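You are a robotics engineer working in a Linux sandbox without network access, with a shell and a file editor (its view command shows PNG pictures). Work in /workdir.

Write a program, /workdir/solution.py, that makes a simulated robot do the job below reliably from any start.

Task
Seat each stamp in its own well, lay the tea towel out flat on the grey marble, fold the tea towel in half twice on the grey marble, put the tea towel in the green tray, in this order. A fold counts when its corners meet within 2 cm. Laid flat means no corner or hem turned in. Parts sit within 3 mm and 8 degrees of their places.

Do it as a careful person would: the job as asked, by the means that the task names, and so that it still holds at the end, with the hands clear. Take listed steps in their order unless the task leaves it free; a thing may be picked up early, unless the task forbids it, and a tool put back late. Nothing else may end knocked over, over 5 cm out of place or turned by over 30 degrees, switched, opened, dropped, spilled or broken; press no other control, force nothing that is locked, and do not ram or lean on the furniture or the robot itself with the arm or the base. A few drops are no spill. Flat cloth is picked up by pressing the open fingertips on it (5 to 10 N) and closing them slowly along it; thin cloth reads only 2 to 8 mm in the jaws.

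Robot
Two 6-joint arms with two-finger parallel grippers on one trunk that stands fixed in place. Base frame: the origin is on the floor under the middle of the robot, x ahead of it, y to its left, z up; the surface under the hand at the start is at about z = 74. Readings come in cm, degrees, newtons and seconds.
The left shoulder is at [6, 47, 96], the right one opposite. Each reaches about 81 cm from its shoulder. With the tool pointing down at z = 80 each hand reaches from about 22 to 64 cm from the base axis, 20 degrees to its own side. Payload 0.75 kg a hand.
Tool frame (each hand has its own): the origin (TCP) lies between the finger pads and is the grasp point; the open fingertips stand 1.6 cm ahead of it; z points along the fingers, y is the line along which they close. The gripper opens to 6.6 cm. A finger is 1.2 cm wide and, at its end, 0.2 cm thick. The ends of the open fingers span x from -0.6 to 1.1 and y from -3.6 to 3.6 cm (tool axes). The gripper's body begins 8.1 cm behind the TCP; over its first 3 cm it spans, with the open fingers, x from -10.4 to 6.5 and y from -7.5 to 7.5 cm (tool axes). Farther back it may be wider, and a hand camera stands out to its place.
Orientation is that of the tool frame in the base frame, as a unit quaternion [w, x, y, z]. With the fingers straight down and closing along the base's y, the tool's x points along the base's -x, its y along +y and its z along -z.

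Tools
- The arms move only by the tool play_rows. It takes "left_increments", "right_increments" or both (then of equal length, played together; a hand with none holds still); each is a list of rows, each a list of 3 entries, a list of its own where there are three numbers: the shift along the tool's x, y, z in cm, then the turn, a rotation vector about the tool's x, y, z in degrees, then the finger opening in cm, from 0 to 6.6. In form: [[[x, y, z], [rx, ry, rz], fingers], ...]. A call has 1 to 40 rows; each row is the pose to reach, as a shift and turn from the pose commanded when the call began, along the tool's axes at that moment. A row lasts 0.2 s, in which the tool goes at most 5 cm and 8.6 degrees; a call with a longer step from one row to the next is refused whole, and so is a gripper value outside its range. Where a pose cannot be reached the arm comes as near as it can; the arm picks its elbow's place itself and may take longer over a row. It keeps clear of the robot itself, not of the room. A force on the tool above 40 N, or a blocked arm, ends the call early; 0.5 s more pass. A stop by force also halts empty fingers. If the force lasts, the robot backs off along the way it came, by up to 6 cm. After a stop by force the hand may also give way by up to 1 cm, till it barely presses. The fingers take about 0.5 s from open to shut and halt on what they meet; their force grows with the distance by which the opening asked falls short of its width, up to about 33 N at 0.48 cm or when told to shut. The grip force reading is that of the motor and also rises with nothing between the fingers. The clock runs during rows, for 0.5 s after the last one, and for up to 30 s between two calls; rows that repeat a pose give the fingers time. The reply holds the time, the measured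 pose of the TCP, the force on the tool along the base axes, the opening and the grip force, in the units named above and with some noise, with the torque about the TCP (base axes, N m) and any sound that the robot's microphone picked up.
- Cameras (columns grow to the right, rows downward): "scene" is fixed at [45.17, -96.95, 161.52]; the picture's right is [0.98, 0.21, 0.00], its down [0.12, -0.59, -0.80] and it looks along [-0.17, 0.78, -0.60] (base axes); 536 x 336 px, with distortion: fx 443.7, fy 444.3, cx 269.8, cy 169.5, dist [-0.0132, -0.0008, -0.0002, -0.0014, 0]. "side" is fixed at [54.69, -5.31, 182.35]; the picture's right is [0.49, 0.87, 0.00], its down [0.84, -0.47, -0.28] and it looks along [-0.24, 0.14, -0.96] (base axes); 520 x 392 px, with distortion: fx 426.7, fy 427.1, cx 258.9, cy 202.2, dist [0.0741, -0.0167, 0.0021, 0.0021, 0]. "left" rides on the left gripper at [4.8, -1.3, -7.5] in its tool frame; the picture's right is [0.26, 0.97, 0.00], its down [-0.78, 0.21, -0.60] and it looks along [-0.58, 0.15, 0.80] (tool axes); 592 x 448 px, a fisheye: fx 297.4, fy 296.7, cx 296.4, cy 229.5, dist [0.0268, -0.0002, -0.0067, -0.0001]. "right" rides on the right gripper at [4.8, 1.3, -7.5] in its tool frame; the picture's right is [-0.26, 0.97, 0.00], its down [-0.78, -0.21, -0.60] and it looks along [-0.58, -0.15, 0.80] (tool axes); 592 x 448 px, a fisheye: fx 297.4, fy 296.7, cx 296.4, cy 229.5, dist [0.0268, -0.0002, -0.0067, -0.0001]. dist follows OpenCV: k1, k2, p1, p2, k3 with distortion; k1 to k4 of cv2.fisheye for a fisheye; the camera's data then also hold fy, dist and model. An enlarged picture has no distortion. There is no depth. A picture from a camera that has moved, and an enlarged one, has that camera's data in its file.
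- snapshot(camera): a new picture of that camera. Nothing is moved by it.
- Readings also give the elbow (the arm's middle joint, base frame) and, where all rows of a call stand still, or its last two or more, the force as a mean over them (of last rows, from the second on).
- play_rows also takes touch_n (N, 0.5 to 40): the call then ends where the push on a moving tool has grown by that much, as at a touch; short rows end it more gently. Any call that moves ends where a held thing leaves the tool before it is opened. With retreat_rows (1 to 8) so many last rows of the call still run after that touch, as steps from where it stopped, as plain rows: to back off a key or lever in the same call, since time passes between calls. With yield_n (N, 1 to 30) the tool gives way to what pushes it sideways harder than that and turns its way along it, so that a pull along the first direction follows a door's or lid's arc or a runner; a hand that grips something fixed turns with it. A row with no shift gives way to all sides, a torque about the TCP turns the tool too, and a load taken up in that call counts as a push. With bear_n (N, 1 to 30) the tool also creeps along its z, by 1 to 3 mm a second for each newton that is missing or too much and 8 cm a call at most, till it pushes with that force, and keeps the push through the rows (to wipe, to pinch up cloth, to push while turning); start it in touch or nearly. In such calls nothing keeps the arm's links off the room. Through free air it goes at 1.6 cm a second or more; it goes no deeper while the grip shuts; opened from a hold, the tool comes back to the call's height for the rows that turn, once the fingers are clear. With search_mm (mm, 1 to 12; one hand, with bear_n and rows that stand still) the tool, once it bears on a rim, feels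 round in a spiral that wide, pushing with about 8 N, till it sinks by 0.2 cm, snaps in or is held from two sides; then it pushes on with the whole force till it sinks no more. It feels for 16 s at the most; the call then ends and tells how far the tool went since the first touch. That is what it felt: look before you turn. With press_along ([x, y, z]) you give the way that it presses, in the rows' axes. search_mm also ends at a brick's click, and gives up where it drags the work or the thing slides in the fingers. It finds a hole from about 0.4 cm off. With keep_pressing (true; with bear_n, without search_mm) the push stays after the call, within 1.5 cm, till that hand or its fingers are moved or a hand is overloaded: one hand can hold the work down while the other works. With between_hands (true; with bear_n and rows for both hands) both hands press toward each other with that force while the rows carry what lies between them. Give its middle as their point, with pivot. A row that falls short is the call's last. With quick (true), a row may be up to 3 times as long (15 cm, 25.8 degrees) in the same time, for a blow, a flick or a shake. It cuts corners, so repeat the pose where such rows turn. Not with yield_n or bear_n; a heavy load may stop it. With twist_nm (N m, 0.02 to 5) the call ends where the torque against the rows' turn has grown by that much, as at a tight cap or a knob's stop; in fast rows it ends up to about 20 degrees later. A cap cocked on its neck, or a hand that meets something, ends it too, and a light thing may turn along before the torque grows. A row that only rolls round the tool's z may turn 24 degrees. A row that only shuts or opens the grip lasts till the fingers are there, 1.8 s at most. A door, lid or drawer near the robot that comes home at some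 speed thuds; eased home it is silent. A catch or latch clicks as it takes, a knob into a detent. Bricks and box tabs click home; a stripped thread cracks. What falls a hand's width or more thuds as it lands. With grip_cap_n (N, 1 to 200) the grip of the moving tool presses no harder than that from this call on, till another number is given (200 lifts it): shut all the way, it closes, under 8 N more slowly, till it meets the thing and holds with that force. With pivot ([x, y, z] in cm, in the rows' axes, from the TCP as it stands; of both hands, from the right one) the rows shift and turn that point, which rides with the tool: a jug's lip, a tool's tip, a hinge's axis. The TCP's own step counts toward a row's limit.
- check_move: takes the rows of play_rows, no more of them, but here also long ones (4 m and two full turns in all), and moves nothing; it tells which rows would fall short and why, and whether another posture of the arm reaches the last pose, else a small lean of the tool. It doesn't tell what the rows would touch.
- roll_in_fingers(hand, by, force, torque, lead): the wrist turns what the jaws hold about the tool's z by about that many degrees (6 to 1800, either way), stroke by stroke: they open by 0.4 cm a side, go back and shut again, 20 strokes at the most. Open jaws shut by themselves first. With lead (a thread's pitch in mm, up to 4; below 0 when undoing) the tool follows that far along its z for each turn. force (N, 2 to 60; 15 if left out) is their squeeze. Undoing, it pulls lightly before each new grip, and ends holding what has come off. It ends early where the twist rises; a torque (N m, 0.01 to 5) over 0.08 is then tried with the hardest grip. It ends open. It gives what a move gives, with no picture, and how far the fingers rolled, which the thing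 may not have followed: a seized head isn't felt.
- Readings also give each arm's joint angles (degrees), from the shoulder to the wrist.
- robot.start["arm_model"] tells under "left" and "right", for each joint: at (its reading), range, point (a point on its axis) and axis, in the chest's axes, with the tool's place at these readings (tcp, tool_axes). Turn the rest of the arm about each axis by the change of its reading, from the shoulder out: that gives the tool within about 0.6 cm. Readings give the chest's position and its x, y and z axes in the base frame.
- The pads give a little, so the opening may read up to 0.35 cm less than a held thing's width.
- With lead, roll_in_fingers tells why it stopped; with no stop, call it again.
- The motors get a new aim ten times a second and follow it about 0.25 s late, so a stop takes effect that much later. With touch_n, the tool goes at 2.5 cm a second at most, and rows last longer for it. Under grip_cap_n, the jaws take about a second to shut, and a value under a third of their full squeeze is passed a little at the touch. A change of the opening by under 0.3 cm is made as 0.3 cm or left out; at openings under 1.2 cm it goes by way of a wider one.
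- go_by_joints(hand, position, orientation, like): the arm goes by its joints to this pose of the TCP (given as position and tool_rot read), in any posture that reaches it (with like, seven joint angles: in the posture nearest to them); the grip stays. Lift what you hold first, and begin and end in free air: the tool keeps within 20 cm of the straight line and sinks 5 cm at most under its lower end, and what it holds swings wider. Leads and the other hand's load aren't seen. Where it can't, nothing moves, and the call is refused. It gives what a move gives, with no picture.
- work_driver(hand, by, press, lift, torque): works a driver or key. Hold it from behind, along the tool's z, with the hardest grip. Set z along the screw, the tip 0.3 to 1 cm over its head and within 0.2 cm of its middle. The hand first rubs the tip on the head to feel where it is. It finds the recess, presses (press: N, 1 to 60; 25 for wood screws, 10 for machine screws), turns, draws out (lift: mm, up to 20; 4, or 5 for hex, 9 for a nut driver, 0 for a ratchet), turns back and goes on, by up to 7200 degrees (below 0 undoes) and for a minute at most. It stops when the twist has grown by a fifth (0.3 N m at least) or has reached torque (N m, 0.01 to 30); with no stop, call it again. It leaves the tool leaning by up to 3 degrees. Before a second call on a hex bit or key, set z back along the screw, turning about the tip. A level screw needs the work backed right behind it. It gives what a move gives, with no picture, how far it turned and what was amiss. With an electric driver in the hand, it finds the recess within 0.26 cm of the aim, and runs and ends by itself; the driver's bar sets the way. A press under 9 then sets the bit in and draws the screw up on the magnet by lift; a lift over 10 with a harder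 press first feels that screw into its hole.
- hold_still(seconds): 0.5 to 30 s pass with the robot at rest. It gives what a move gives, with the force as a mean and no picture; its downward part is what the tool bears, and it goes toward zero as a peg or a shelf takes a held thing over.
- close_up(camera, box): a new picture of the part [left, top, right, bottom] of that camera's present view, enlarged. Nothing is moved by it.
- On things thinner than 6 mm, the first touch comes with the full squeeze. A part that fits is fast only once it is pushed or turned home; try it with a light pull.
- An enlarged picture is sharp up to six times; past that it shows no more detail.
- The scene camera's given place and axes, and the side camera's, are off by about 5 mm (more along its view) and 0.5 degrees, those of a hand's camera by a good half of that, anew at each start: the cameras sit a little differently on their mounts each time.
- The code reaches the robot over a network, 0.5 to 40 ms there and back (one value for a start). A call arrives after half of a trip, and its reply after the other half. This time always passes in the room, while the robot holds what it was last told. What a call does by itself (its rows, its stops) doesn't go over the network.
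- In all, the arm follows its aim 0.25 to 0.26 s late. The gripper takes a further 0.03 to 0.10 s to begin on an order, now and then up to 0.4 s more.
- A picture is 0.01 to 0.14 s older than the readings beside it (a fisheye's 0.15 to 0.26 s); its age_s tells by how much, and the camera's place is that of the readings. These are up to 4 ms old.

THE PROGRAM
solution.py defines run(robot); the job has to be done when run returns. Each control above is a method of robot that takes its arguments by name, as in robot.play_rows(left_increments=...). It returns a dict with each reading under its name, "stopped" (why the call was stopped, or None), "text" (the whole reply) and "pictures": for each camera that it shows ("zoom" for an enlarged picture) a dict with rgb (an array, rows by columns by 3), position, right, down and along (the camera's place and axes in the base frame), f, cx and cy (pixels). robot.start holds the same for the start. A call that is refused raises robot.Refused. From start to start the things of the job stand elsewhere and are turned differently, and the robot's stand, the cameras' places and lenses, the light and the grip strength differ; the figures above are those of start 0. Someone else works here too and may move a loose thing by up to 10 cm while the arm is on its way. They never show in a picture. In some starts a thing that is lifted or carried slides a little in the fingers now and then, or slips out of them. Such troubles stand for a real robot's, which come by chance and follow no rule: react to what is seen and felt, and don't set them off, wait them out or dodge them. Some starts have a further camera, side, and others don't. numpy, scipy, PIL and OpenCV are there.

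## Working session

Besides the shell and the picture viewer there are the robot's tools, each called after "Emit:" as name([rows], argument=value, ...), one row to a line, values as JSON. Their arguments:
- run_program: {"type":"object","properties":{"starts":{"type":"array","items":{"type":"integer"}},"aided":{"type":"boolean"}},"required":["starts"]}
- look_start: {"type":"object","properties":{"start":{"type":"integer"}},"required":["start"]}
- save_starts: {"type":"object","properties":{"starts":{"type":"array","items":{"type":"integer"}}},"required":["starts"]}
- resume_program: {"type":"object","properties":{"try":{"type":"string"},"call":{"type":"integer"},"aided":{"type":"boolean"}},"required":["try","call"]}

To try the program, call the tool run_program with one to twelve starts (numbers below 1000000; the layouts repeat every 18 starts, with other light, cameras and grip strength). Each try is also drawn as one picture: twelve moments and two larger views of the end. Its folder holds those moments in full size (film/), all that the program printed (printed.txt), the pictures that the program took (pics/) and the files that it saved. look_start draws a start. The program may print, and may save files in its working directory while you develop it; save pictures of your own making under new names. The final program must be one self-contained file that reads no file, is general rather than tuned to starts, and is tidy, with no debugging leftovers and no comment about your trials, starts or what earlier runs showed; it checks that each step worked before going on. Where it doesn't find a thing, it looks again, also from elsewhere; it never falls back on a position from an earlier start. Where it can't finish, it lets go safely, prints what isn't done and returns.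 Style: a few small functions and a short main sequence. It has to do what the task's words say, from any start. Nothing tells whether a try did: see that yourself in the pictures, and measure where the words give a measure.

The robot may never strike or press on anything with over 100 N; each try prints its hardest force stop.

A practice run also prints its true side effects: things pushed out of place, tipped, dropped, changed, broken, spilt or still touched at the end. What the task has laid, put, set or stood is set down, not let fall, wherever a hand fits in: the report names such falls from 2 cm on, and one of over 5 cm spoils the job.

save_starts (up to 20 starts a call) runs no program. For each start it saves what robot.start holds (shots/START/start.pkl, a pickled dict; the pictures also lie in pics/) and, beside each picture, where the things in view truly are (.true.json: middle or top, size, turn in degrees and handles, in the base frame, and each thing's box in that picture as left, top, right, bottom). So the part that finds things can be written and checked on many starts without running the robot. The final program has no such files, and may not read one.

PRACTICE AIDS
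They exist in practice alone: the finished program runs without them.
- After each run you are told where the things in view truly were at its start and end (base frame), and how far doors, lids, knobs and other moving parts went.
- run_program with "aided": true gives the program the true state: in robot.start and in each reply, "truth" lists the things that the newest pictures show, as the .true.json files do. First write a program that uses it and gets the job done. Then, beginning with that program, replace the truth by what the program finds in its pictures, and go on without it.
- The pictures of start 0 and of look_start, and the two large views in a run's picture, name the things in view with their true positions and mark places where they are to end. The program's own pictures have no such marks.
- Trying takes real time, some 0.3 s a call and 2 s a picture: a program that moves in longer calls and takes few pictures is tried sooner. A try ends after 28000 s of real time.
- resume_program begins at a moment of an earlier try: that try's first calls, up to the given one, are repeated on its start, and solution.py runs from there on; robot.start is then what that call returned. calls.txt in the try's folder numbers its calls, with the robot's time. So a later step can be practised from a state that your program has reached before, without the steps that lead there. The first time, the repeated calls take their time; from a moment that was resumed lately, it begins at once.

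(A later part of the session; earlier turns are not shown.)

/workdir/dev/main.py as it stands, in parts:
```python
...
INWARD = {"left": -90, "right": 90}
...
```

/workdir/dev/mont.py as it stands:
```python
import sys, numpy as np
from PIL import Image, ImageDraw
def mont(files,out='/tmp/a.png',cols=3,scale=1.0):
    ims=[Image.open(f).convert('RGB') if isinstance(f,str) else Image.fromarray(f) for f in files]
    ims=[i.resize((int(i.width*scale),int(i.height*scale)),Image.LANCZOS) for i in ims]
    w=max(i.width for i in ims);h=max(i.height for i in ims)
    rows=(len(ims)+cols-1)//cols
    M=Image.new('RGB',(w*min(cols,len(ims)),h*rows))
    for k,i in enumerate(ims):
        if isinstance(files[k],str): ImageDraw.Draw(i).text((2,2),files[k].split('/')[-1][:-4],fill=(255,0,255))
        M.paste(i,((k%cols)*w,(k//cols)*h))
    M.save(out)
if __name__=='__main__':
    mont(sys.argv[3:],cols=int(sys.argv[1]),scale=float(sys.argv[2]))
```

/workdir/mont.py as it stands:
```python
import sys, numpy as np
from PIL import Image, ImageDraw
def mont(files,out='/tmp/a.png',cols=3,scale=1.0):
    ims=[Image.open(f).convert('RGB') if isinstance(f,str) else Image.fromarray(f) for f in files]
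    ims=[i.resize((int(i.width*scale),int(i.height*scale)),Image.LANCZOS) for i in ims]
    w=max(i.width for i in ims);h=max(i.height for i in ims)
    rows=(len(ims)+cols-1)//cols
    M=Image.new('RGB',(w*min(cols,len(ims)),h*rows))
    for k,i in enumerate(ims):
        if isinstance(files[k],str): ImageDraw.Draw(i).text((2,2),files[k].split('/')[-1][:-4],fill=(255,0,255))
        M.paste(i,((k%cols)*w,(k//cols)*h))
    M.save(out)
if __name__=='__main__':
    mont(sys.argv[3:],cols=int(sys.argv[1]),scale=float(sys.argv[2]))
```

View /tmp/a.png

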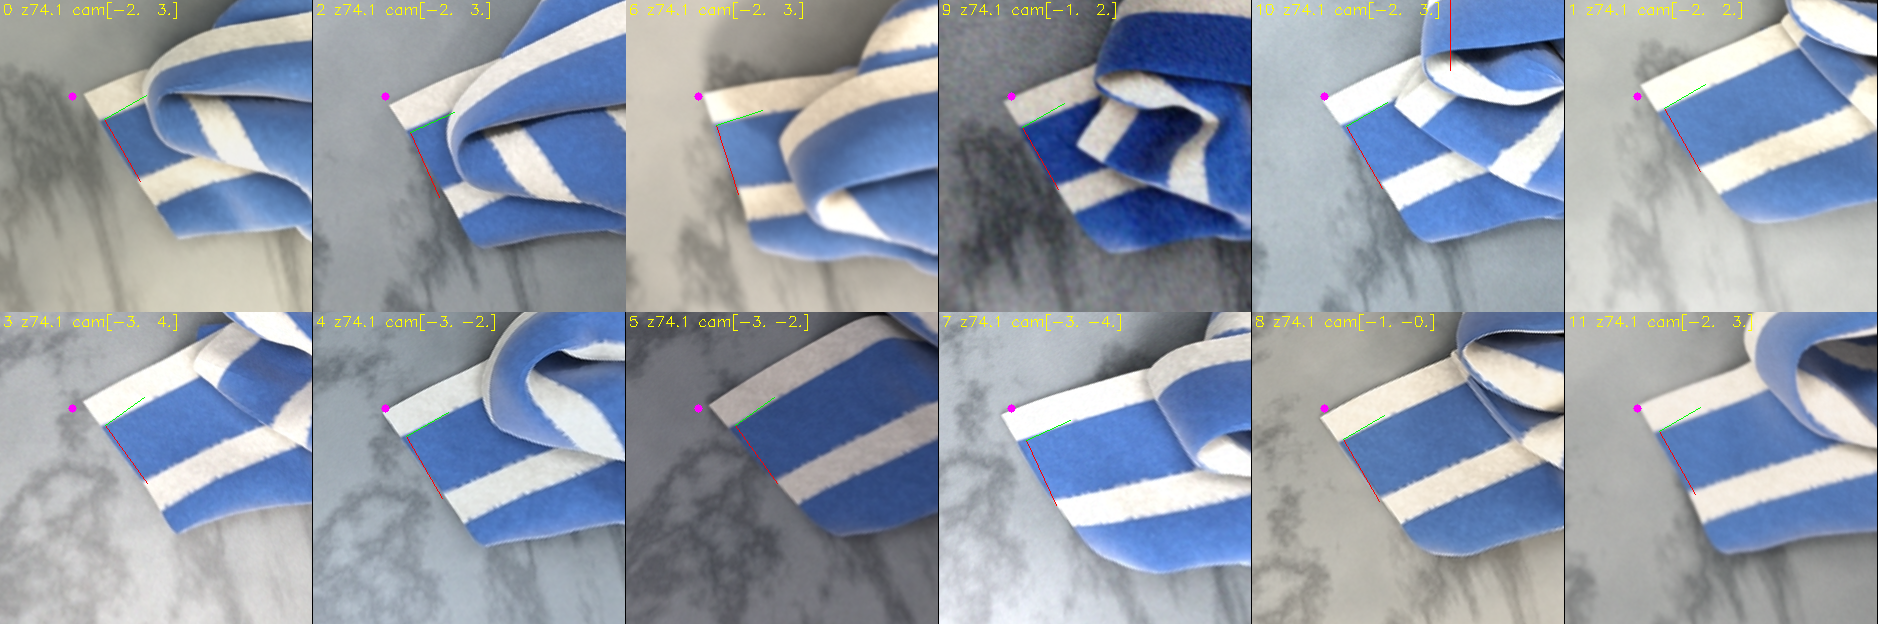

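```bash
cd /workdir && f(){ s=$1; shift; for n in "$@"; do ls runs/070_start$s/dbg/$(printf %03d $n)_*.jpg; done; }; ls runs/070_start5/dbg/*.jpg runs/070_start7/dbg/*.jpg runs/070_start8/dbg/*.jpg | xargs -n1 basename | tr '\n' ' '; python3 dev/mont.py 6 0.8 $(f 1 4 5 6 7 8 9) $(f 3 4 5 6 7 9 11) $(f 5 4 5 6 7 8 9) $(f 7 4 5 6 7 8 9) $(f 8 5 6 7 8 9 10) $(f 11 4 5 6 7 8 9)
```

```text
001_survey.jpg 002_survey.jpg 003_take_corner.jpg 004_take_corner.jpg 005_take_corner.jpg 006_take_corner.jpg 007_take_corner.jpg 008_survey.jpg 009_take_corner.jpg 010_survey.jpg 011_fold_across.jpg 012_see_folded.jpg 013_see_folded.jpg 014_put_in_tray.jpg 001_survey.jpg 002_survey.jpg 003_take_corner.jpg 004_take_corner.jpg 005_take_corner.jpg 006_take_corner.jpg 007_survey.jpg 008_take_corner.jpg 009_survey.jpg 010_fold_across.jpg 011_see_folded.jpg 012_see_folded.jpg 013_put_in_tray.jpg 001_survey.jpg 002_survey.jpg 003_take_corner.jpg 004_take_corner.jpg 005_take_corner.jpg 006_take_corner.jpg 007_take_corner.jpg 008_take_corner.jpg 009_survey.jpg 010_take_corner.jpg 011_take_corner.jpg 012_take_corner.jpg 013_take_corner.jpg 014_none.jpg 015_survey.jpg 
```

View /tmp/a.png

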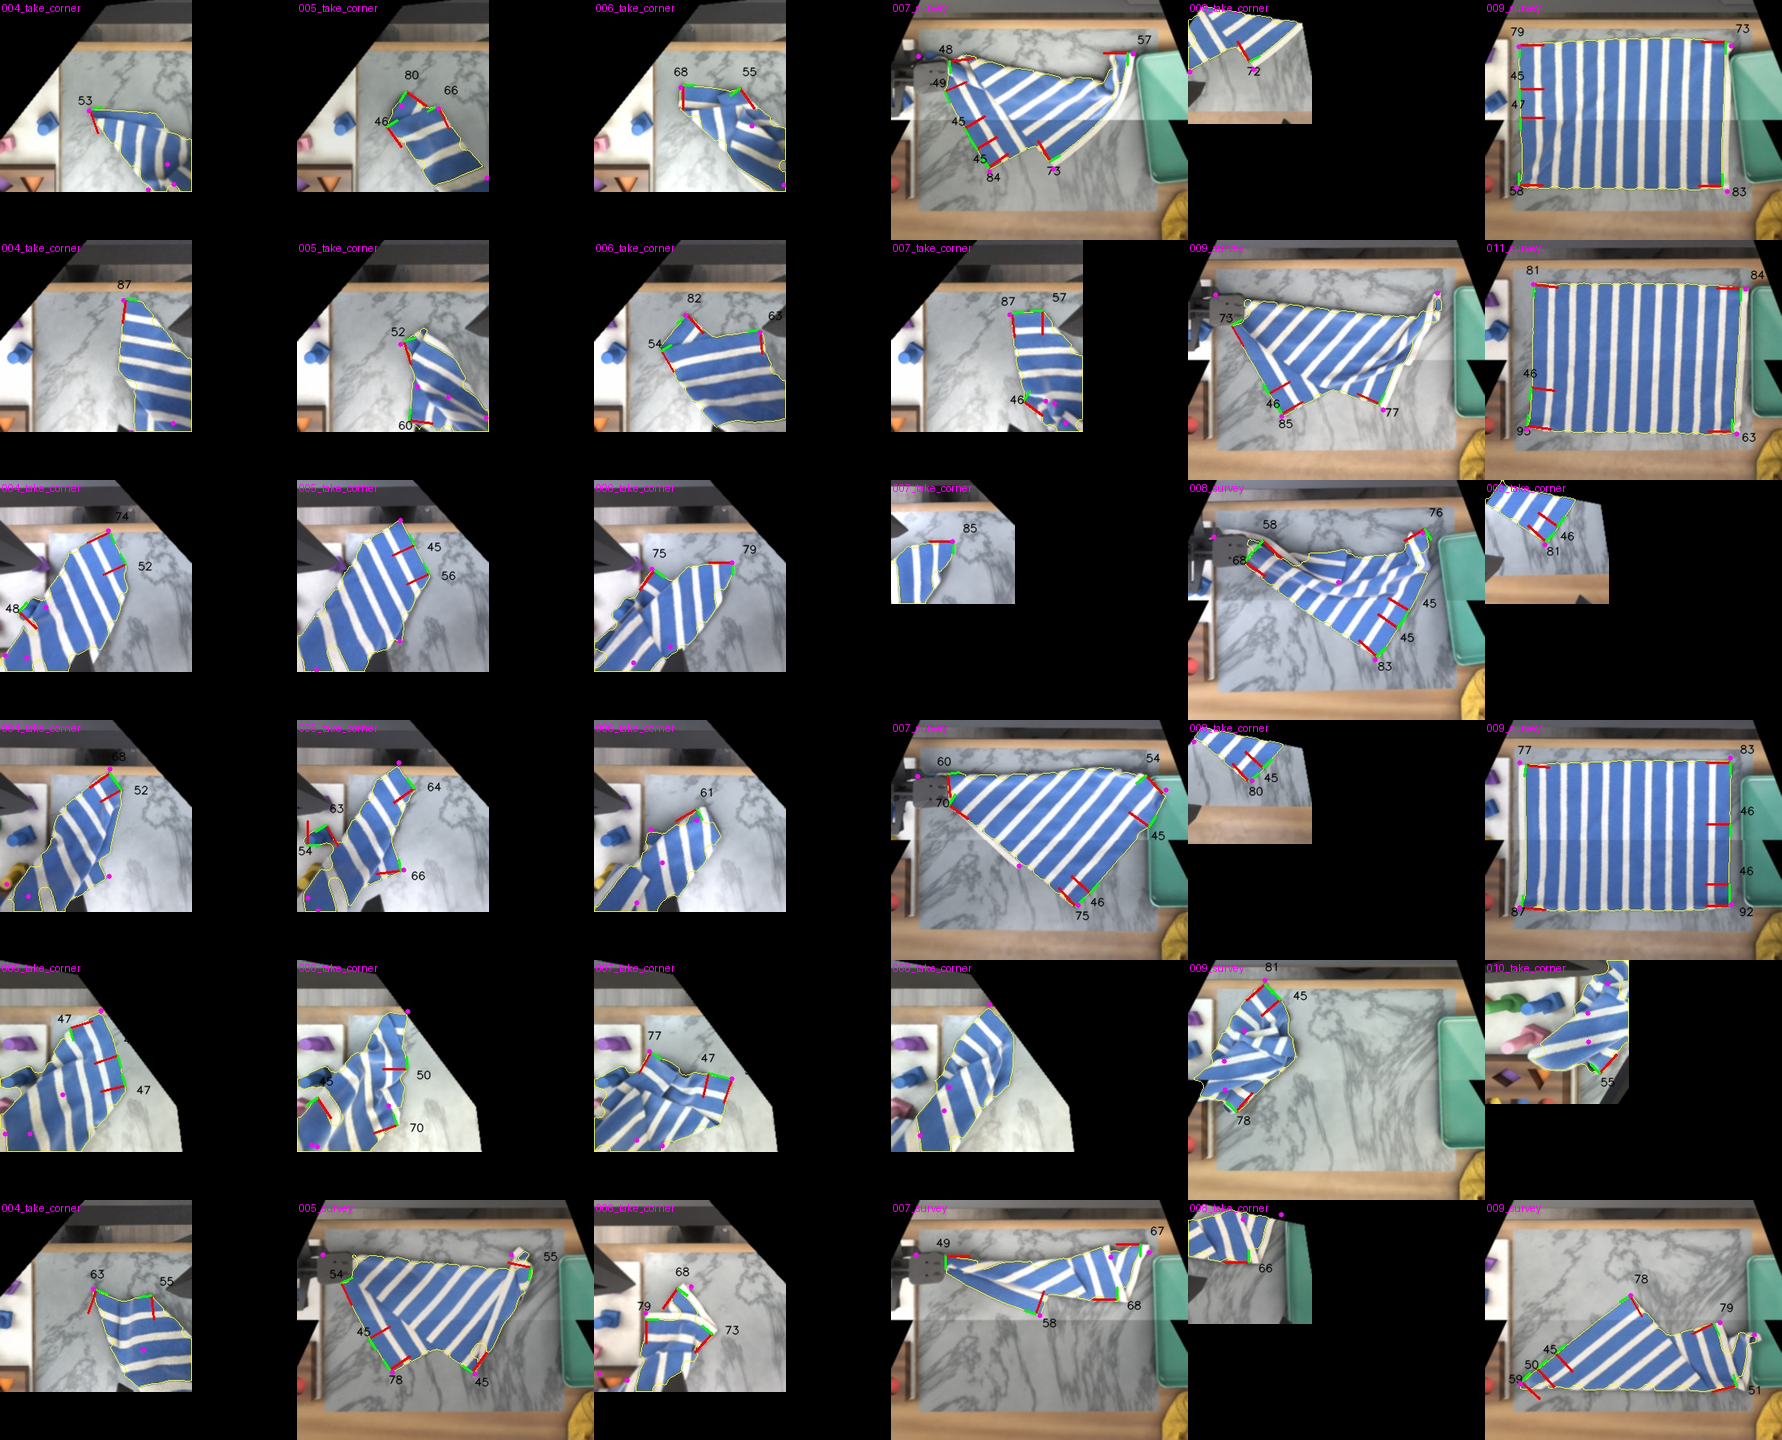

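```bash
cd /workdir && for d in runs/051_start*; do echo $d; grep -h "pinch\|lift\|raised" $d/log.txt | cut -c1-125 | head -14; done; grep -n "def corner_grip" -A12 dev/src_051/e_cloth.py
```

```text
runs/051_start13
[88s/138] pinch left spot [42.35  4.17] miss [ 0.27 -0.11  0.31] lean 1 w 2.8 gap 0.0 nearest c0 2.7
[89s/145] lift left False [0.0] [[41.3,1.9,74.1],[47.3,16.1,74.1],[35.8,28.5,74.1],[44.9,20.5,77.5]] 0.22 top 79.1
[109s/202] pinch left spot [42.81  4.07] miss [0.22 0.01 0.47] lean 1 w 3.3 gap 0.07 nearest c0 3.8
[110s/208] lift left False [0.07] [[41.9,0.6,74.1],[47.5,15.1,74.1],[35.9,28.5,74.1],[44.9,19.1,77.4]] 0.22 top 78.5
[126s/246] pinch left spot [43.56  2.3 ] miss [-0.03 -0.13  0.5 ] lean 4 w 4.0 gap 0.0 nearest c0 3.7
[127s/251] lift left False [0.0] [[43.0,-1.6,74.1],[47.8,13.5,74.1],[37.9,30.8,74.1],[45.0,17.3,77.3]] 0.24 top 78.4
[141s/272] pinch left spot [37.   29.17] miss [ 0.   -0.1   0.13] lean 0 w 4.0 gap 0.0 nearest c2 2.0
[142s/276] lift left False [0.0] [[43.0,-1.6,74.1],[47.8,13.5,74.1],[37.9,30.8,74.1],[45.0,17.3,77.3]] 0.24 top 78.4
[173s/321] pinch left spot [37.29 29.24] miss [ 0.26 -0.13  0.1 ] lean 1 w 2.8 gap 0.76 nearest c2 1.8
[174s/324] lift left True [0.23] [[42.9,-1.3,74.1],[47.8,13.6,74.1],[38.9,30.6,76.7],[44.6,17.8,77.4]] 0.23 top 78.4
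[212s/442] pinch right spot [39.51  0.5 ] miss [0.11 0.32 0.24] lean 1 w 2.8 gap 0.81 nearest c0 1.6
[213s/447] lift right True [0.21] [[40.8,-0.4,74.1],[48.7,22.5,75.9],[45.2,23.6,104.5],[37.5,17.6,74.1]] 0.21 top 105.5
[259s/594] pinch left spot [28.03 20.97] miss [ 0.42 -0.06  0.17] lean 1 w 2.8 gap 0.0 nearest c1 1.3
[260s/598] lift left False [0.0] [[48.9,-10.4,74.1],[26.3,21.2,74.1],[53.5,36.8,74.4],[36.7,-1.9,74.3]] 0.53 top 78.4
runs/051_start2
runs/051_start8
[85s/127] pinch left spot [31.5 17.5] miss [ 0.17 -0.12  0.21] lean 1 w 4.0 gap 0.21 nearest c2 3.1
[86s/131] lift left True [0.21] [[38.3,-7.8,74.1],[41.7,5.4,74.1],[28.7,18.8,75.0],[32.3,9.5,76.6]] 0.21 top 80.0
[118s/225] pinch right spot [43.86  6.82] miss [0.49 0.65 0.54] lean 24 w 2.8 gap 0.0 nearest c0 3.9
[120s/229] lift right False [0.0] [[41.2,5.0,74.4],[45.5,27.2,76.3],[40.6,23.5,103.9],[45.9,23.9,74.1]] 0.22 top 105.8
[139s/286] pinch right spot [45.92  5.14] miss [0.62 0.63 0.46] lean 22 w 3.3 gap 0.23 nearest c0 4.7
[141s/290] lift right True [0.23] [[42.8,3.6,74.3],[45.5,27.2,76.3],[40.6,23.5,103.8],[45.9,23.9,74.1]] 0.22 top 105.6
[186s/425] pinch left spot [32.78 13.74] miss [ 0.21 -0.29  0.18] lean 1 w 2.8 gap 0.34 nearest c1 2.3
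[187s/430] lift left True [0.34] [[54.4,-20.6,75.1],[34.6,12.0,76.3],[51.7,26.3,77.9],[32.9,-4.6,74.1]] 0.53 top 78.2
[233s/575] pinch left spot [55.97 22.63] miss [ 0.19 -0.17  0.46] lean 1 w 2.8 gap 0.4 nearest c1 2.3
[234s/578] lift left True [0.36] [[52.1,-20.3,74.8],[54.2,21.3,75.4],[31.6,24.1,74.1],[46.1,5.8,74.3]] 0.43 top 78.3
[263s/674] pinch right spot [37.45 10.47] miss [0.1  0.81 0.46] lean 22 w 2.8 gap 0.25 nearest c3 1.0
[264s/680] lift right True [0.25] [[46.1,18.8,74.9],[45.0,21.0,103.1],[42.0,18.8,80.4],[37.2,11.7,75.1]] 0.15 top 106.1
[305s/837] pinch left spot [33.11 13.73] miss [0.02 0.08 0.19] lean 1 w 2.8 gap 0.74 nearest c2 1.6
[307s/842] lift left True [0.21] [[32.4,-7.7,74.6],[50.8,22.7,76.1],[32.3,14.3,78.0],[54.0,-17.3,75.4]] 0.51 top 78.1
153:def corner_grip(site, hand, corner):
154-    """Spot and turn for taking the long edge by a corner, one finger on the cloth and one beside it; None if out of reach."""
155-    spot = corner.place + INSET * corner.along + (BITE - BESIDE) / 2 * corner.across
156-    inward = bearing(corner.across)
157-    turn = pinch_turn(hand, spot, bearing(corner.along), [inward + np.clip(wrap(heading(hand, spot) - inward), -90, 90)])
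158-    return (spot, turn) if turn is not None and site.is_open(spot) else None
159-
160-
161-def take_corner(arms, site, hand, near, reach, suits=lambda corner: True):
162-    """Pick up the best corner that a close look shows within some cm of a place. False if there is none."""
163-    for bite in (0, 0.5, 1.2):
164-        for _ in range(3):
165-            picture = view_from_above(arms, hand, near, 88 + reach / 2, 0, box(near, reach + 5))
```

```bash
cd /workdir
cp -r dev/src dev/src_070; sed -n '/def lay_fold/,$p' dev/src_067/f_fold.py; diff dev/src_067/f_fold.py dev/src_069/f_fold.py | head -120; cat dev/mock.py
```

```text
47,56c47,50
< def hang_and_lay(arms, site, near, far, depth, reach, margin):
<     """Lift the towel by the line between the hands, turn that along the worktop's edge and lay it down double."""
<     line, middle, half = bearing(far - near), (near + far) / 2, norm(far - near) / 2
<     end = vec(site.edge + 10, site.low + half + margin)
<     stages = [(middle + share * (end - middle), line + share * (90 - line), TABLE + z, share * 12)
<               for share, z in ((0, 6), (0, depth + 3), (0.5, depth + 4), (1, depth + 4))]
<     carry(arms, {hand: [tips_at(hand, at(spot - SIGN[hand] * half * way(turn), z), turn, max(tilt, 8 * (hand == "right")))
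<                         for spot, turn, z, tilt in stages] for hand in HANDS})
<     lay(arms, site, {hand: end[1] - SIGN[hand] * half for hand in HANDS}, depth, reach, 1.4, 12)
<     let_go(arms, *HANDS)
---
> def carry_line(arms, span, stages, lean=0):
>     """Take the line between the hands through stages of its middle, its bearing and its height."""
>     carry(arms, {hand: [tips_at(hand, at(middle - SIGN[hand] * span / 2 * way(line), TABLE + z), line, lean) for middle, line, z in stages]
>                  for hand in HANDS}, step=1.8)
74c68,72
<     hang_and_lay(arms, site, near, far, LENGTH / 2 - 1.2, site.edge + 26.5, 3.6)
---
>     line, middle, span, depth = bearing(far - near), (near + far) / 2, norm(far - near), LENGTH / 2 - 1.2
>     end = vec(site.edge + 10, site.low + span / 2 + 3.6)
>     carry_line(arms, span, [(middle, line, 6), (middle, line, depth + 3), ((middle + end) / 2, line / 2 + 45, depth + 4), (end, 90, depth + 4)])
>     lay(arms, site, {hand: end[1] - SIGN[hand] * span / 2 for hand in HANDS}, depth, site.edge + 26.5, 1.4, 12)
>     let_go(arms, *HANDS)
86,87c84,89
<     hang_and_lay(arms, site, near, far, WIDTH / 2 - 2.5, site.edge + 18, 8)
<     return see_folded(arms, site, vec(site.edge + 13, site.low + 17), (WIDTH / 2, LENGTH / 2))
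---
>     line, middle, span = bearing(far - near), (near + far) / 2, norm(far - near)
>     HOOK[0]("held")
>     path = [(vec(site.edge + 7 + span / 2, max(site.low + 2, -3) + y), 0, z) for y, z in ((0, 14.5), (0, 13), (6, 10), (15, 1.4))]
>     carry_line(arms, span, [(middle, line, 6), (middle, line, 14.5)] + path, 14)
>     let_go(arms, *HANDS, ahead=(0, 2))
>     return see_folded(arms, site, path[-1][0] - [0, 5], (LENGTH / 2, WIDTH / 2))
95a98,114
> def scoop(arms, crest, line, depth, width=3.6, lean=42):
>     """Slide the lower finger of the slanting left hand under a fold that faces along a line, and shut the fingers."""
>     turn = tool(line - 90, lean, line + 180)
>     lower = turn.apply(TIPS + [0, width / 2, 0])
>     path = [(at(crest + out * way(line), TABLE + z) - lower, turn, width) for out, z in ((2, 8), (2, 1.5), (1.5, -0.15), (-depth, -0.15))]
>     arms.jump("left", *path[0][:2])
>     arms.follow({"left": path[:2]})
>     arms.follow({"left": path[2:]}, step=0.5)
>     HOOK[0]("under")
>     arms.follow({"left": [(path[-1][0] + share * 0.6 * turn.apply([0, width / 2, 0]), None, width * (1 - share)) for share in (0.25, 0.5, 0.75, 1, 1, 1)]})
>     HOOK[0]("shut")
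>     return lift(arms, "left")
> 
> 
> HOOK = [lambda tag: None]
> 
> 
98,104c117,120
<     middle, _, _, across = packet.frame()
<     crest, line = packet.end_of(middle, across), bearing(across)
<     for width in (5.0, 6.4):
<         pinch(arms, "left", crest - 1.1 * across, level_turn("left", crest, line), width, 8, 0.8)
<         if lift(arms, "left"):
<             break
<     else:
---
>     middle, _, along, _ = packet.frame(0)
>     line, ahead = bearing(along) + 90, site.tray_turn + 90
>     crest = packet.end_of(middle, way(line))
>     if not any(scoop(arms, crest, line, depth) for depth in (1.5, 2.5, 3.5)):
106,112c122,126
<     ahead = site.tray_turn + 90
<     path = [(crest + [2, 2], 3, 10), (crest + [5, 8], 3, 40), (crest + [2, 16], 3, 70),
<             (site.tray - 17 * way(ahead), 8, ahead - 5), (site.tray - 8 * way(ahead), 8, ahead), (site.tray, 5, ahead)]
<     carry(arms, {"left": [tips_at("left", at(place, TABLE + z), yaw) for place, z, yaw in path]}, 1.5)
<     turn = tool(ahead, 30, ahead - 180)
<     carry(arms, {"left": [(at(site.tray + 8 * way(ahead), TRAY_RIM + 0.5) - turn.apply(TIPS), turn, None)]}, 1.2)
<     arms.follow({"left": [(None, None, 2.0)] * 3 + [(arms.goal("left")[0] - turn.apply([0, 0, 6]), None, None)]}, step=1)
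---
>     path = [(crest + 4 * way(line), 3.5, line, 42), (site.tray - 24 * way(ahead), 5, ahead, 42), (site.tray - 10 * way(ahead), 7, ahead, 42),
>             (site.tray, 5, ahead, 42), (site.tray + 6.3 * way(ahead), 2.2, ahead, 25)]
>     turns = [tool(toward - 90, lean, toward + 180) for _, _, toward, lean in path]
>     carry(arms, {"left": [(at(place, TABLE + z) - turn.apply(TIPS), turn, None) for (place, z, _, _), turn in zip(path, turns)]}, 1.5)
>     arms.follow({"left": [(None, None, 1.2)] * 3 + [(arms.goal("left")[0] - turns[-1].apply([0, 0, 6]), None, None)]}, step=1)
"""kinematic dry run of the cloth motions"""
import sys; sys.path.insert(0,'/workdir/dev')
import main,pickle
from main import *
np.set_printoptions(precision=1,suppress=True,linewidth=200)
def keepout(h,p):
    z=p[2]
    need=np.interp(z,[76,80,83,86],[25.3,24.2,22.6,12])
    if h=='left' and p[1]>=36: need=max(need,np.interp(z,[80,86,89,95],[27,22,20,12]))
    return need-p[0]
class Mock(Arms):
    def __init__(s):
        s.grip={h:OPEN for h in HANDS}; s.aim={}; s.sent={}; s.error={h:np.zeros(12) for h in HANDS}; s.sense={h:np.zeros(6) for h in HANDS}; s.read={}; s.moving=False; s.rows=0
        for h in HANDS: p=vec(26,-58*SIGN[h],104); s.aim[h]=s.sent[h]=inverse(h,p,upright(h,p))
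    def joints(s,h): return s.aim[h]
    def gap(s,h): return max(s.grip[h],0.3)
    def command(s,h,q,b): return q
    def forget_aim(s,h): pass
    def recover_aim(s,h): pass
    def wait(s,*a): pass
    def check(s,rows):
        who=[f.f_code.co_name for f in (sys._getframe(k) for k in range(2,6) if k<len(__import__('inspect').stack())) if f.f_code.co_name not in('follow','carry','move','shift','<module>','<genexpr>')][:2]
        for h,R in rows.items():
            Q=np.vstack([s.sent[h],np.array(R)[:,:6]]); rm=np.minimum(Q-LIMITS[:,0],LIMITS[:,1]-Q); P=[forward(h,q) for q in Q]
            k,j=np.unravel_index(rm.argmin(),rm.shape)
            if rm.min()<2: print('   LIMIT',who,h,'joint',j+1,round(rm.min(),1),P[k][0])
            ko=[keepout(h,p) for p,_ in P]
            if max(ko)>0: print('   KEEPOUT',who,h,round(max(ko),1),P[np.argmax(ko)][0])
            if len(R)>1 and np.abs(np.diff(Q,axis=0)).max()>40: k=np.abs(np.diff(Q,axis=0)).max(1).argmax(); print('   FLIP',who,h,Q[k],Q[k+1],P[k][0])
            o=OTHER[h]; PO=[forward(o,q) for q in np.array(rows[o])[:,:6]] if o in rows else [forward(o,s.sent[o])]*len(R)
            d=min(norm((p-R_.apply([0,0,10]))-(po-Ro.apply([0,0,10]))) for (p,R_),(po,Ro) in zip(P[1:],PO))
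            if d<19 and h=='left': print('   NEAR',who,round(d,1))
            lean=max(np.degrees(np.arccos(min(1,-R_.apply([0,0,1])[2]))) for _,R_ in P)
            if lean>78: print('   lean',who,h,round(lean))
    def send(s,rows,**k):
        s.check(rows); s.rows+=max(map(len,rows.values()))
        for h in rows: s.sent[h],s.grip[h]=rows[h][-1][:6],rows[h][-1][6]
        return True
    def jump(s,h,p,R):
        q=inverse(h,p,R); s.sent[h]=q; s.check({h:[np.r_[q,0]]}); s.aim[h]=q; return True
    def look(s,*a): return None
def site_for(yc,turn=0):
    s=Site.__new__(Site); s.marble=vec(41,yc); s.tray=vec(40,yc+32.5); s.tray_turn=turn; s.edge=20; s.low=yc-25; s.middle=yc-1.5; return s
class FakeTowel:
    def __init__(s,mid,size,ang=0,cs=()): s.mid,s.size,s.ang,s.cs=mid,vec(*size),ang,cs; s.places=s.outline=box(mid,s.size/2)[:,:2]
    def corners(s): return list(s.cs)
    def frame(s,f=90): return s.mid,s.size,way(f),way(f-90)
    def white_hem(s,c): return 1
    def hem_end(s): return 1
    def white_stripe(s,p,a): return p
    def end_of(s,p,o): return p+o*(np.max((s.places-p)@o))
    def quadrilateral(s,f=90):
        a,c=way(f)*s.size.max()/2,way(f-90)*s.size.min()/2; return np.array([s.mid+a+c,s.mid-a+c,s.mid-a-c,s.mid+a-c])
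def C(p,ang,sense): return Corner(0.9,vec(*p),way(ang),way(ang+90*sense),sense)
NEXT=[]
def take_corner(arms,site,hand,near,reach,suits=lambda c:True):
    c=NEXT.pop(0)
    if c is None: view_from_above(arms,hand,near,89+reach/2); return None
    view_from_above(arms,hand,near,89+reach/2); g=corner_grip(site,hand,c)
    if not g or not suits(c): print('   NOGRIP',hand,c.place,bool(g)); raise Trouble('x')
    pinch(arms,hand,*g,3.4); lift(arms,hand); return c
main.take_corner=take_corner
main.overlook=lambda a,h,pts,yaw=0:a.jump(h,at(pts.mean(0)-[12,0,0],105),upright(h,at(pts.mean(0)-[12,0,0],105),-15))
if __name__=='__main__':
  for yc in (15,25,5):
    print('yc',yc); a=Mock(); s=site_for(yc); low=s.low; lane=min(low+25,15)
    A=C((42.5,yc-14),37,1); B=C((50,low+35),-125,-1)
    NEXT[:]=[A,None,None,C((32,lane-6),-70,1),B]
    main.survey=lambda a,s:FakeTowel(vec(40,yc),(20,36),cs=[B])
    try:
        take_long_edge(a,s,FakeTowel(vec(40,yc+5),(20,36),cs=[A])); lay(a,s,s.middle-SPAN/2,SPAN+.5,True); let_go(a,*HANDS,ahead=(2,0))
        print('  near edge round'); NEXT[:]=[C((25.3,low+2),90,-1),C((25.3,low+44.5),-90,1)]
        for h in('right','left'): take_corner(a,s,h,NEXT[0].place,4)
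        lay(a,s,s.middle-SPAN/2,SPAN+.5,False); let_go(a,*HANDS,ahead=(-1.5,0))
        print('  far edge round'); NEXT[:]=[C((55.5,low+2),90,1),C((55.5,low+44.5),-90,-1)]
        for h in('right','left'): take_corner(a,s,h,NEXT[0].place,4)
        lay(a,s,s.middle-SPAN/2,SPAN+.5,True); let_go(a,*HANDS,ahead=(2,0))
    except Trouble as e: print('TROUBLE',e)
    print('  fallback'); a=Mock(); ln=np.clip(low+3,-8,0); NEXT[:]=[None,None,None,None,C((32,ln+10),20,1),B]
    main.take_fold=lambda a,s,t:(view_from_above(a,'left',vec(40,yc),90),pinch(a,'left',vec(40,yc),tool(-45),5),lift(a,'left'))
    try: take_long_edge(a,s,FakeTowel(vec(40,yc),(20,30)))
    except Trouble as e: print('TROUBLE',e)
    print('  folds'); a=Mock(); a.park('right')
    main.Towel=lambda pics,lo,hi,h=0:FakeTowel((lo+hi)/2,(4.4,4.4))
    main.see_folded=lambda a,s,near,size:(a.park('right'),FakeTowel(near,size))[1]
    main.find_tray=lambda a,n:(n,0)
    try:
        half=fold_across(a,s,FakeTowel(vec(40.4,s.middle),(30.2,42.8))); pk=fold_along(a,s,half); put_in_tray(a,s,pk); print('  ok',half.mid,pk.mid)
    except Trouble as e: print('TROUBLE',e)
```

```bash
cd /workdir && sed -n '/^def lay(/,/^def /p' dev/src_069/e_cloth.py; sed -n '/^def let_go(/,/^def /p' dev/src_067/e_cloth.py;  sed -n '/^def fold_across/,/^def see_folded/p' dev/src_067/f_fold.py; for r in 054_start5 065_start5 066_start5 067_start5 069_start5; do for d in runs/$r*; do echo == $d; grep -h "let_go\|see_\|lay \|MAX" $d/log.txt | cut -c1-220 | tail -8; done; done
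```

```text
def lay(arms, site, lanes, depth, reach, low=1.7, lean=0):
    """Hang the cloth before the worktop and draw it up over the edge until the fingertips are at x = reach."""
    path = [(site.edge + 4, depth + 3), (site.edge - 4, depth + 2), (site.edge - 4, max(depth - 3.5, OVER_BODY)),
            (site.edge + 3, max(depth - 6, OVER_BODY)), (reach - 10, low + 3), (reach, low)]
    carry(arms, {hand: [tips_at(hand, vec(x, y, TABLE + z), yaw_of(arms, hand), lean) for x, z in path] for hand, y in lanes.items()}, step=1.8)


def set_down(arms, site):
def let_go(arms, *hands, ahead=2.0):
    """Open the fingers and draw them off the cloth, over the edge that they held."""
    goals = {hand: arms.goal(hand)[0] for hand in hands}
    arms.follow({hand: [(None, None, 2.0)] * 3 + [(goals[hand] + [ahead, 0, 1.2], None, None)] for hand in hands}, step=0.8)
    arms.follow({hand: [tips_at(hand, goals[hand] + [ahead / 2, -3 * SIGN[hand], 8], yaw_of(arms, hand), 10)[:2] + (OPEN,)] for hand in hands})


def lay(arms, site, lanes, depth, reach, low=1.7, lean=0):
def fold_across(arms, site, towel):
    """Bring the short edges of the flat towel together."""
    middle, _, along, across = towel.frame()
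    hem = towel.hem_end()

    def on_middle(seen, spot, forward, end):
        side = way(bearing(forward) + 90)
        spot = seen.white_stripe(spot - hem * WHITE_STRIPE / 2 * side, side) + hem * WHITE_STRIPE / 2 * side
        return seen.end_of(spot, end * forward) - end * 2.2 * forward
    near, far = (on_middle(towel, middle + hem * WHITE_STRIPE / 2 * along + end * 12 * across, across, end) for end in (-1, 1))
    take_far_end(arms, near, far, 3.4)
    if not in_right_reach(site, near, bearing(far - near)):
        near, far = slide_into_reach(arms, site, near, far)
    near = on_middle(Towel([view_from_above(arms, "right", near, 88, 0, box(near, 8))], near - 10, near + 10), near, unit(far - near), -1)
    take_near_end(arms, near, far, 3.4)
    hang_and_lay(arms, site, near, far, LENGTH / 2 - 1.2, site.edge + 26.5, 3.6)
    return see_folded(arms, site, vec(site.edge + 17, site.low + 16), (LENGTH / 2 - WHITE_STRIPE, WIDTH))


def fold_along(arms, site, half):
    """Fold the doubled towel once more, square to its first fold."""
    a, b, c, d = half.quadrilateral()
    far, near = sorted([(a + b) / 2, (c + d) / 2], key=lambda spot: -spot[0])
    near, far = near + 1.4 * unit(far - near), far - 1.6 * unit(far - near)
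    take_far_end(arms, near, far, 6.4)
    arms.jump("right", *tips_at("right", at(near - 3 * unit(far - near), TABLE + 8), bearing(far - near), 12)[:2])
    take_near_end(arms, near, far, 6.4)
    hang_and_lay(arms, site, near, far, WIDTH / 2 - 2.5, site.edge + 18, 8)
    return see_folded(arms, site, vec(site.edge + 13, site.low + 17), (WIDTH / 2, LENGTH / 2))


def see_folded(arms, site, near, size):
== runs/054_start5
[294s/190] lay [[25.5,-8.3,74.1],[25.7,-7.9,74.1],[26.5,23.4,74.6],[26.3,22.9,74.8]] 0.48 top 77.3
[298s/200] let_go left right [[25.5,-8.3,74.1],[25.7,-7.9,74.1],[26.5,23.4,74.6],[26.3,22.9,74.8]] 0.5 top 75.3
[304s/210] see_folded sides [31.16 20.83 31.14 20.79] misfit 0.74 [[25.5,-8.3,74.1],[25.7,-7.9,74.1],[26.5,23.4,74.6],[26.3,22.9,74.8]] 0.5 top 75.3 MAX 31.7 01/23 0.4 0.6 03/12 31.2 31.3
== runs/065_start5
    start [[25.5,-8.3,74.1],[25.7,-7.9,74.1],[26.5,23.4,74.6],[26.3,22.9,74.8]] 75.3 MAX 31.7 01/23 0.4 0.6 03/12 31.2 31.3
[354s/197] lay [[26.1,-4.3,74.1],[25.8,-3.8,74.3],[25.6,-4.4,74.9],[26.8,-4.9,74.6]] 0.21 top 78.1
[358s/209] let_go left right [[26.0,-4.3,74.1],[25.7,-3.8,74.3],[25.5,-4.4,74.9],[26.7,-4.8,74.7]] 0.26 top 75.7
[364s/218] see_folded sides [20.49 15.98 20.69 15.63] misfit 1.16 [[26.0,-4.3,74.1],[25.7,-3.8,74.3],[25.5,-4.4,74.9],[26.7,-4.8,74.7]] 0.26 top 75.7 MAX 1.5 01/23 0.6 1.3 03/12 1.0 0.9
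== runs/066_start5
    start [[25.5,-8.3,74.1],[25.7,-7.9,74.1],[26.5,23.4,74.6],[26.3,22.9,74.8]] 75.3 MAX 31.7 01/23 0.4 0.6 03/12 31.2 31.3
[350s/175] lay [[25.7,-4.0,74.1],[25.2,-3.4,74.3],[25.1,-4.1,75.0],[26.3,-4.6,74.6]] 0.22 top 77.9
[354s/184] let_go left right [[25.6,-4.0,74.1],[25.2,-3.4,74.3],[25.0,-4.0,75.0],[26.2,-4.6,74.7]] 0.26 top 75.7
[360s/192] see_folded sides [20.35 16.09 20.73 15.67] misfit 1.27 [[25.6,-4.0,74.1],[25.2,-3.4,74.3],[25.0,-4.0,75.0],[26.2,-4.6,74.7]] 0.26 top 75.7 MAX 1.6 01/23 0.7 1.4 03/12 1.0 0.9
    end [[51.1,39.0,77.0],[50.5,39.0,77.6],[50.9,40.3,77.6],[51.5,40.4,75.8]] 77.6 MAX 2.5 01/23 0.8 1.9 03/12 1.9 1.4
== runs/067_start5
    start [[25.6,-4.0,74.1],[25.2,-3.4,74.3],[25.0,-4.0,75.0],[26.2,-4.6,74.7]] 75.7 MAX 1.6 01/23 0.7 1.4 03/12 1.0 0.9
    end [[50.3,42.2,74.5],[49.8,41.8,74.8],[50.4,42.1,75.7],[49.9,44.1,75.3]] 78.7 MAX 2.4 01/23 0.7 2.1 03/12 2.1 1.1
== runs/069_start5
    start [[25.5,-8.3,74.1],[25.7,-7.9,74.1],[26.5,23.4,74.6],[26.3,22.9,74.8]] 75.3 MAX 31.7 01/23 0.4 0.6 03/12 31.2 31.3
[354s/262] let_go left right [[23.9,-1.1,74.2],[24.4,-1.0,74.1],[23.7,-0.7,74.1],[23.5,1.5,74.1]] 0.26 top 75.7
[361s/274] see_folded sides [19.94 15.15 21.19 15.5 ] misfit 1.87 [[23.9,-1.1,74.2],[24.4,-1.0,74.1],[23.7,-0.7,74.1],[23.5,1.5,74.1]] 0.26 top 75.7 MAX 2.7 01/23 0.5 2.2 03/12 2.6 0.8
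    under [[23.9,-1.1,74.2],[24.4,-1.0,74.1],[23.7,-0.7,74.1],[23.5,1.5,74.1]] 75.7 MAX 2.7 01/23 0.5 2.2 03/12 2.6 0.8
    shut [[23.9,-1.4,74.3],[24.3,-1.3,74.1],[23.6,-1.0,74.1],[23.4,1.2,74.1]] 76.2 MAX 2.7 01/23 0.5 2.2 03/12 2.7 0.8
    end [[30.2,38.5,74.9],[30.5,38.4,74.7],[29.9,38.4,74.5],[29.6,39.6,74.6]] 75.8 MAX 1.5 01/23 0.4 1.2 03/12 1.3 0.6
```

```bash
cd /workdir && sed -n '/CHECKPOINT flat/,$p' runs/070_start2/log.txt | cut -c1-220 | head -12;  grep -B1 'CHECKPOINT flat' runs/070_start2/log.txt | head -1 | cut -c1-260; python3 dev/mont.py 6 1 $(ls runs/070_start2/dbg/*.jpg | tail -5) $(ls runs/070_start3/dbg/*.jpg | tail -1) runs/070_start[457]/dbg/*fold_across.jpg; grep -n "def view_from_above" -A14 dev/src/c_stamps.py
```

```text
CHECKPOINT flat call 333 time 626.7
[642s/2202] pinch left spot [53.5 23.2] miss [ 0.3 -0.3  0.2] lean 1 w 3.4 gap 0.22 nearest c3 19.9
[654s/2251] slide_into_reach (array([30.13,  9.07]), array([45.16, 30.36])) [[19.5,29.8,65.9],[34.4,-0.4,74.1],[59.0,16.0,74.4],[36.9,45.6,75.6]] 0.83 top 76.7
[671s/2296] pinch right spot [28.   9.3] miss [0.1 0.3 0.1] lean 9 w 3.4 gap 0.22 nearest c1 11.8
[672s/2299] lift right True [0.22] [[18.9,27.1,65.7],[34.4,-0.4,74.1],[58.9,16.2,74.5],[35.3,45.2,75.7]] 0.81 top 77.6
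[686s/2351] let_go left right [[28.7,27.1,74.1],[23.4,17.3,75.5],[53.5,21.8,74.8],[59.0,22.7,74.8]] 0.56 top 76.5
[692s/2359] see_folded sides [33.76 24.08 32.37 19.7 ] misfit 3.8 [[28.7,27.1,74.1],[23.4,17.3,75.5],[53.5,21.8,74.8],[59.0,22.7,74.8]] 0.56 top 76.5 MAX 36.0 01/23 11.2 5.6 03/12 30.6 30.4
CHECKPOINT half call 366 time 693.5
[716s/2413] pinch left spot [40.9 22.8] miss [ 0.1 -0.2  0.1] lean 1 w 6.4 gap 0.22 nearest c0 9.9
[734s/2491] pinch right spot [41.2  3.9] miss [0.3 0.2 0.3] lean 13 w 6.4 gap 0.44 nearest c2 19.7
[735s/2497] lift right True [0.37] [[31.9,27.2,74.1],[25.0,15.7,75.5],[51.5,20.7,75.3],[56.5,22.2,74.6]] 0.47 top 79.6
[748s/2557] let_go left right [[50.4,13.8,74.7],[35.6,13.2,74.1],[38.0,9.0,75.2],[42.8,9.8,74.1]] 0.31 top 77.1
[625s/2161] survey sides [42.6  30.62 42.19 30.29] misfit 0.81 11.94 hem 1 [[26.3,45.9,75.6],[24.8,2.2,74.1],[54.9,0.7,74.3],[55.8,44.6,74.8]] 0.96 top 76.9
40:def view_from_above(arms, hand, point, height, spin=0, near=None):
41-    """A picture in which the point shows clear of the fingers; enlarged to what is near it, if that is given."""
42-    yaw = heading(hand, point) + spin
43-    place = at(point[:2] + 1.5 * way(yaw), height)
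44-    turn = upright(hand, place, yaw)
45-    if norm(arms.goal(hand)[0] - place) > 25:
46-        arms.jump(hand, place, turn)
47-    else:
48-        arms.follow({hand: [(at(arms.goal(hand)[0], max(arms.goal(hand)[0][2], 84)), None, None), (place, turn, None)]})
49-    return arms.look(hand, near)
50-
51-
52-def measure_holder(arms, holder, empty):
53-    """Pose of the holder from a close look at its empty wells; None if it is not about there."""
54-    picture = view_from_above(arms, STAMP_HAND, holder, 93, 0, around(holder, 10, 0))
```

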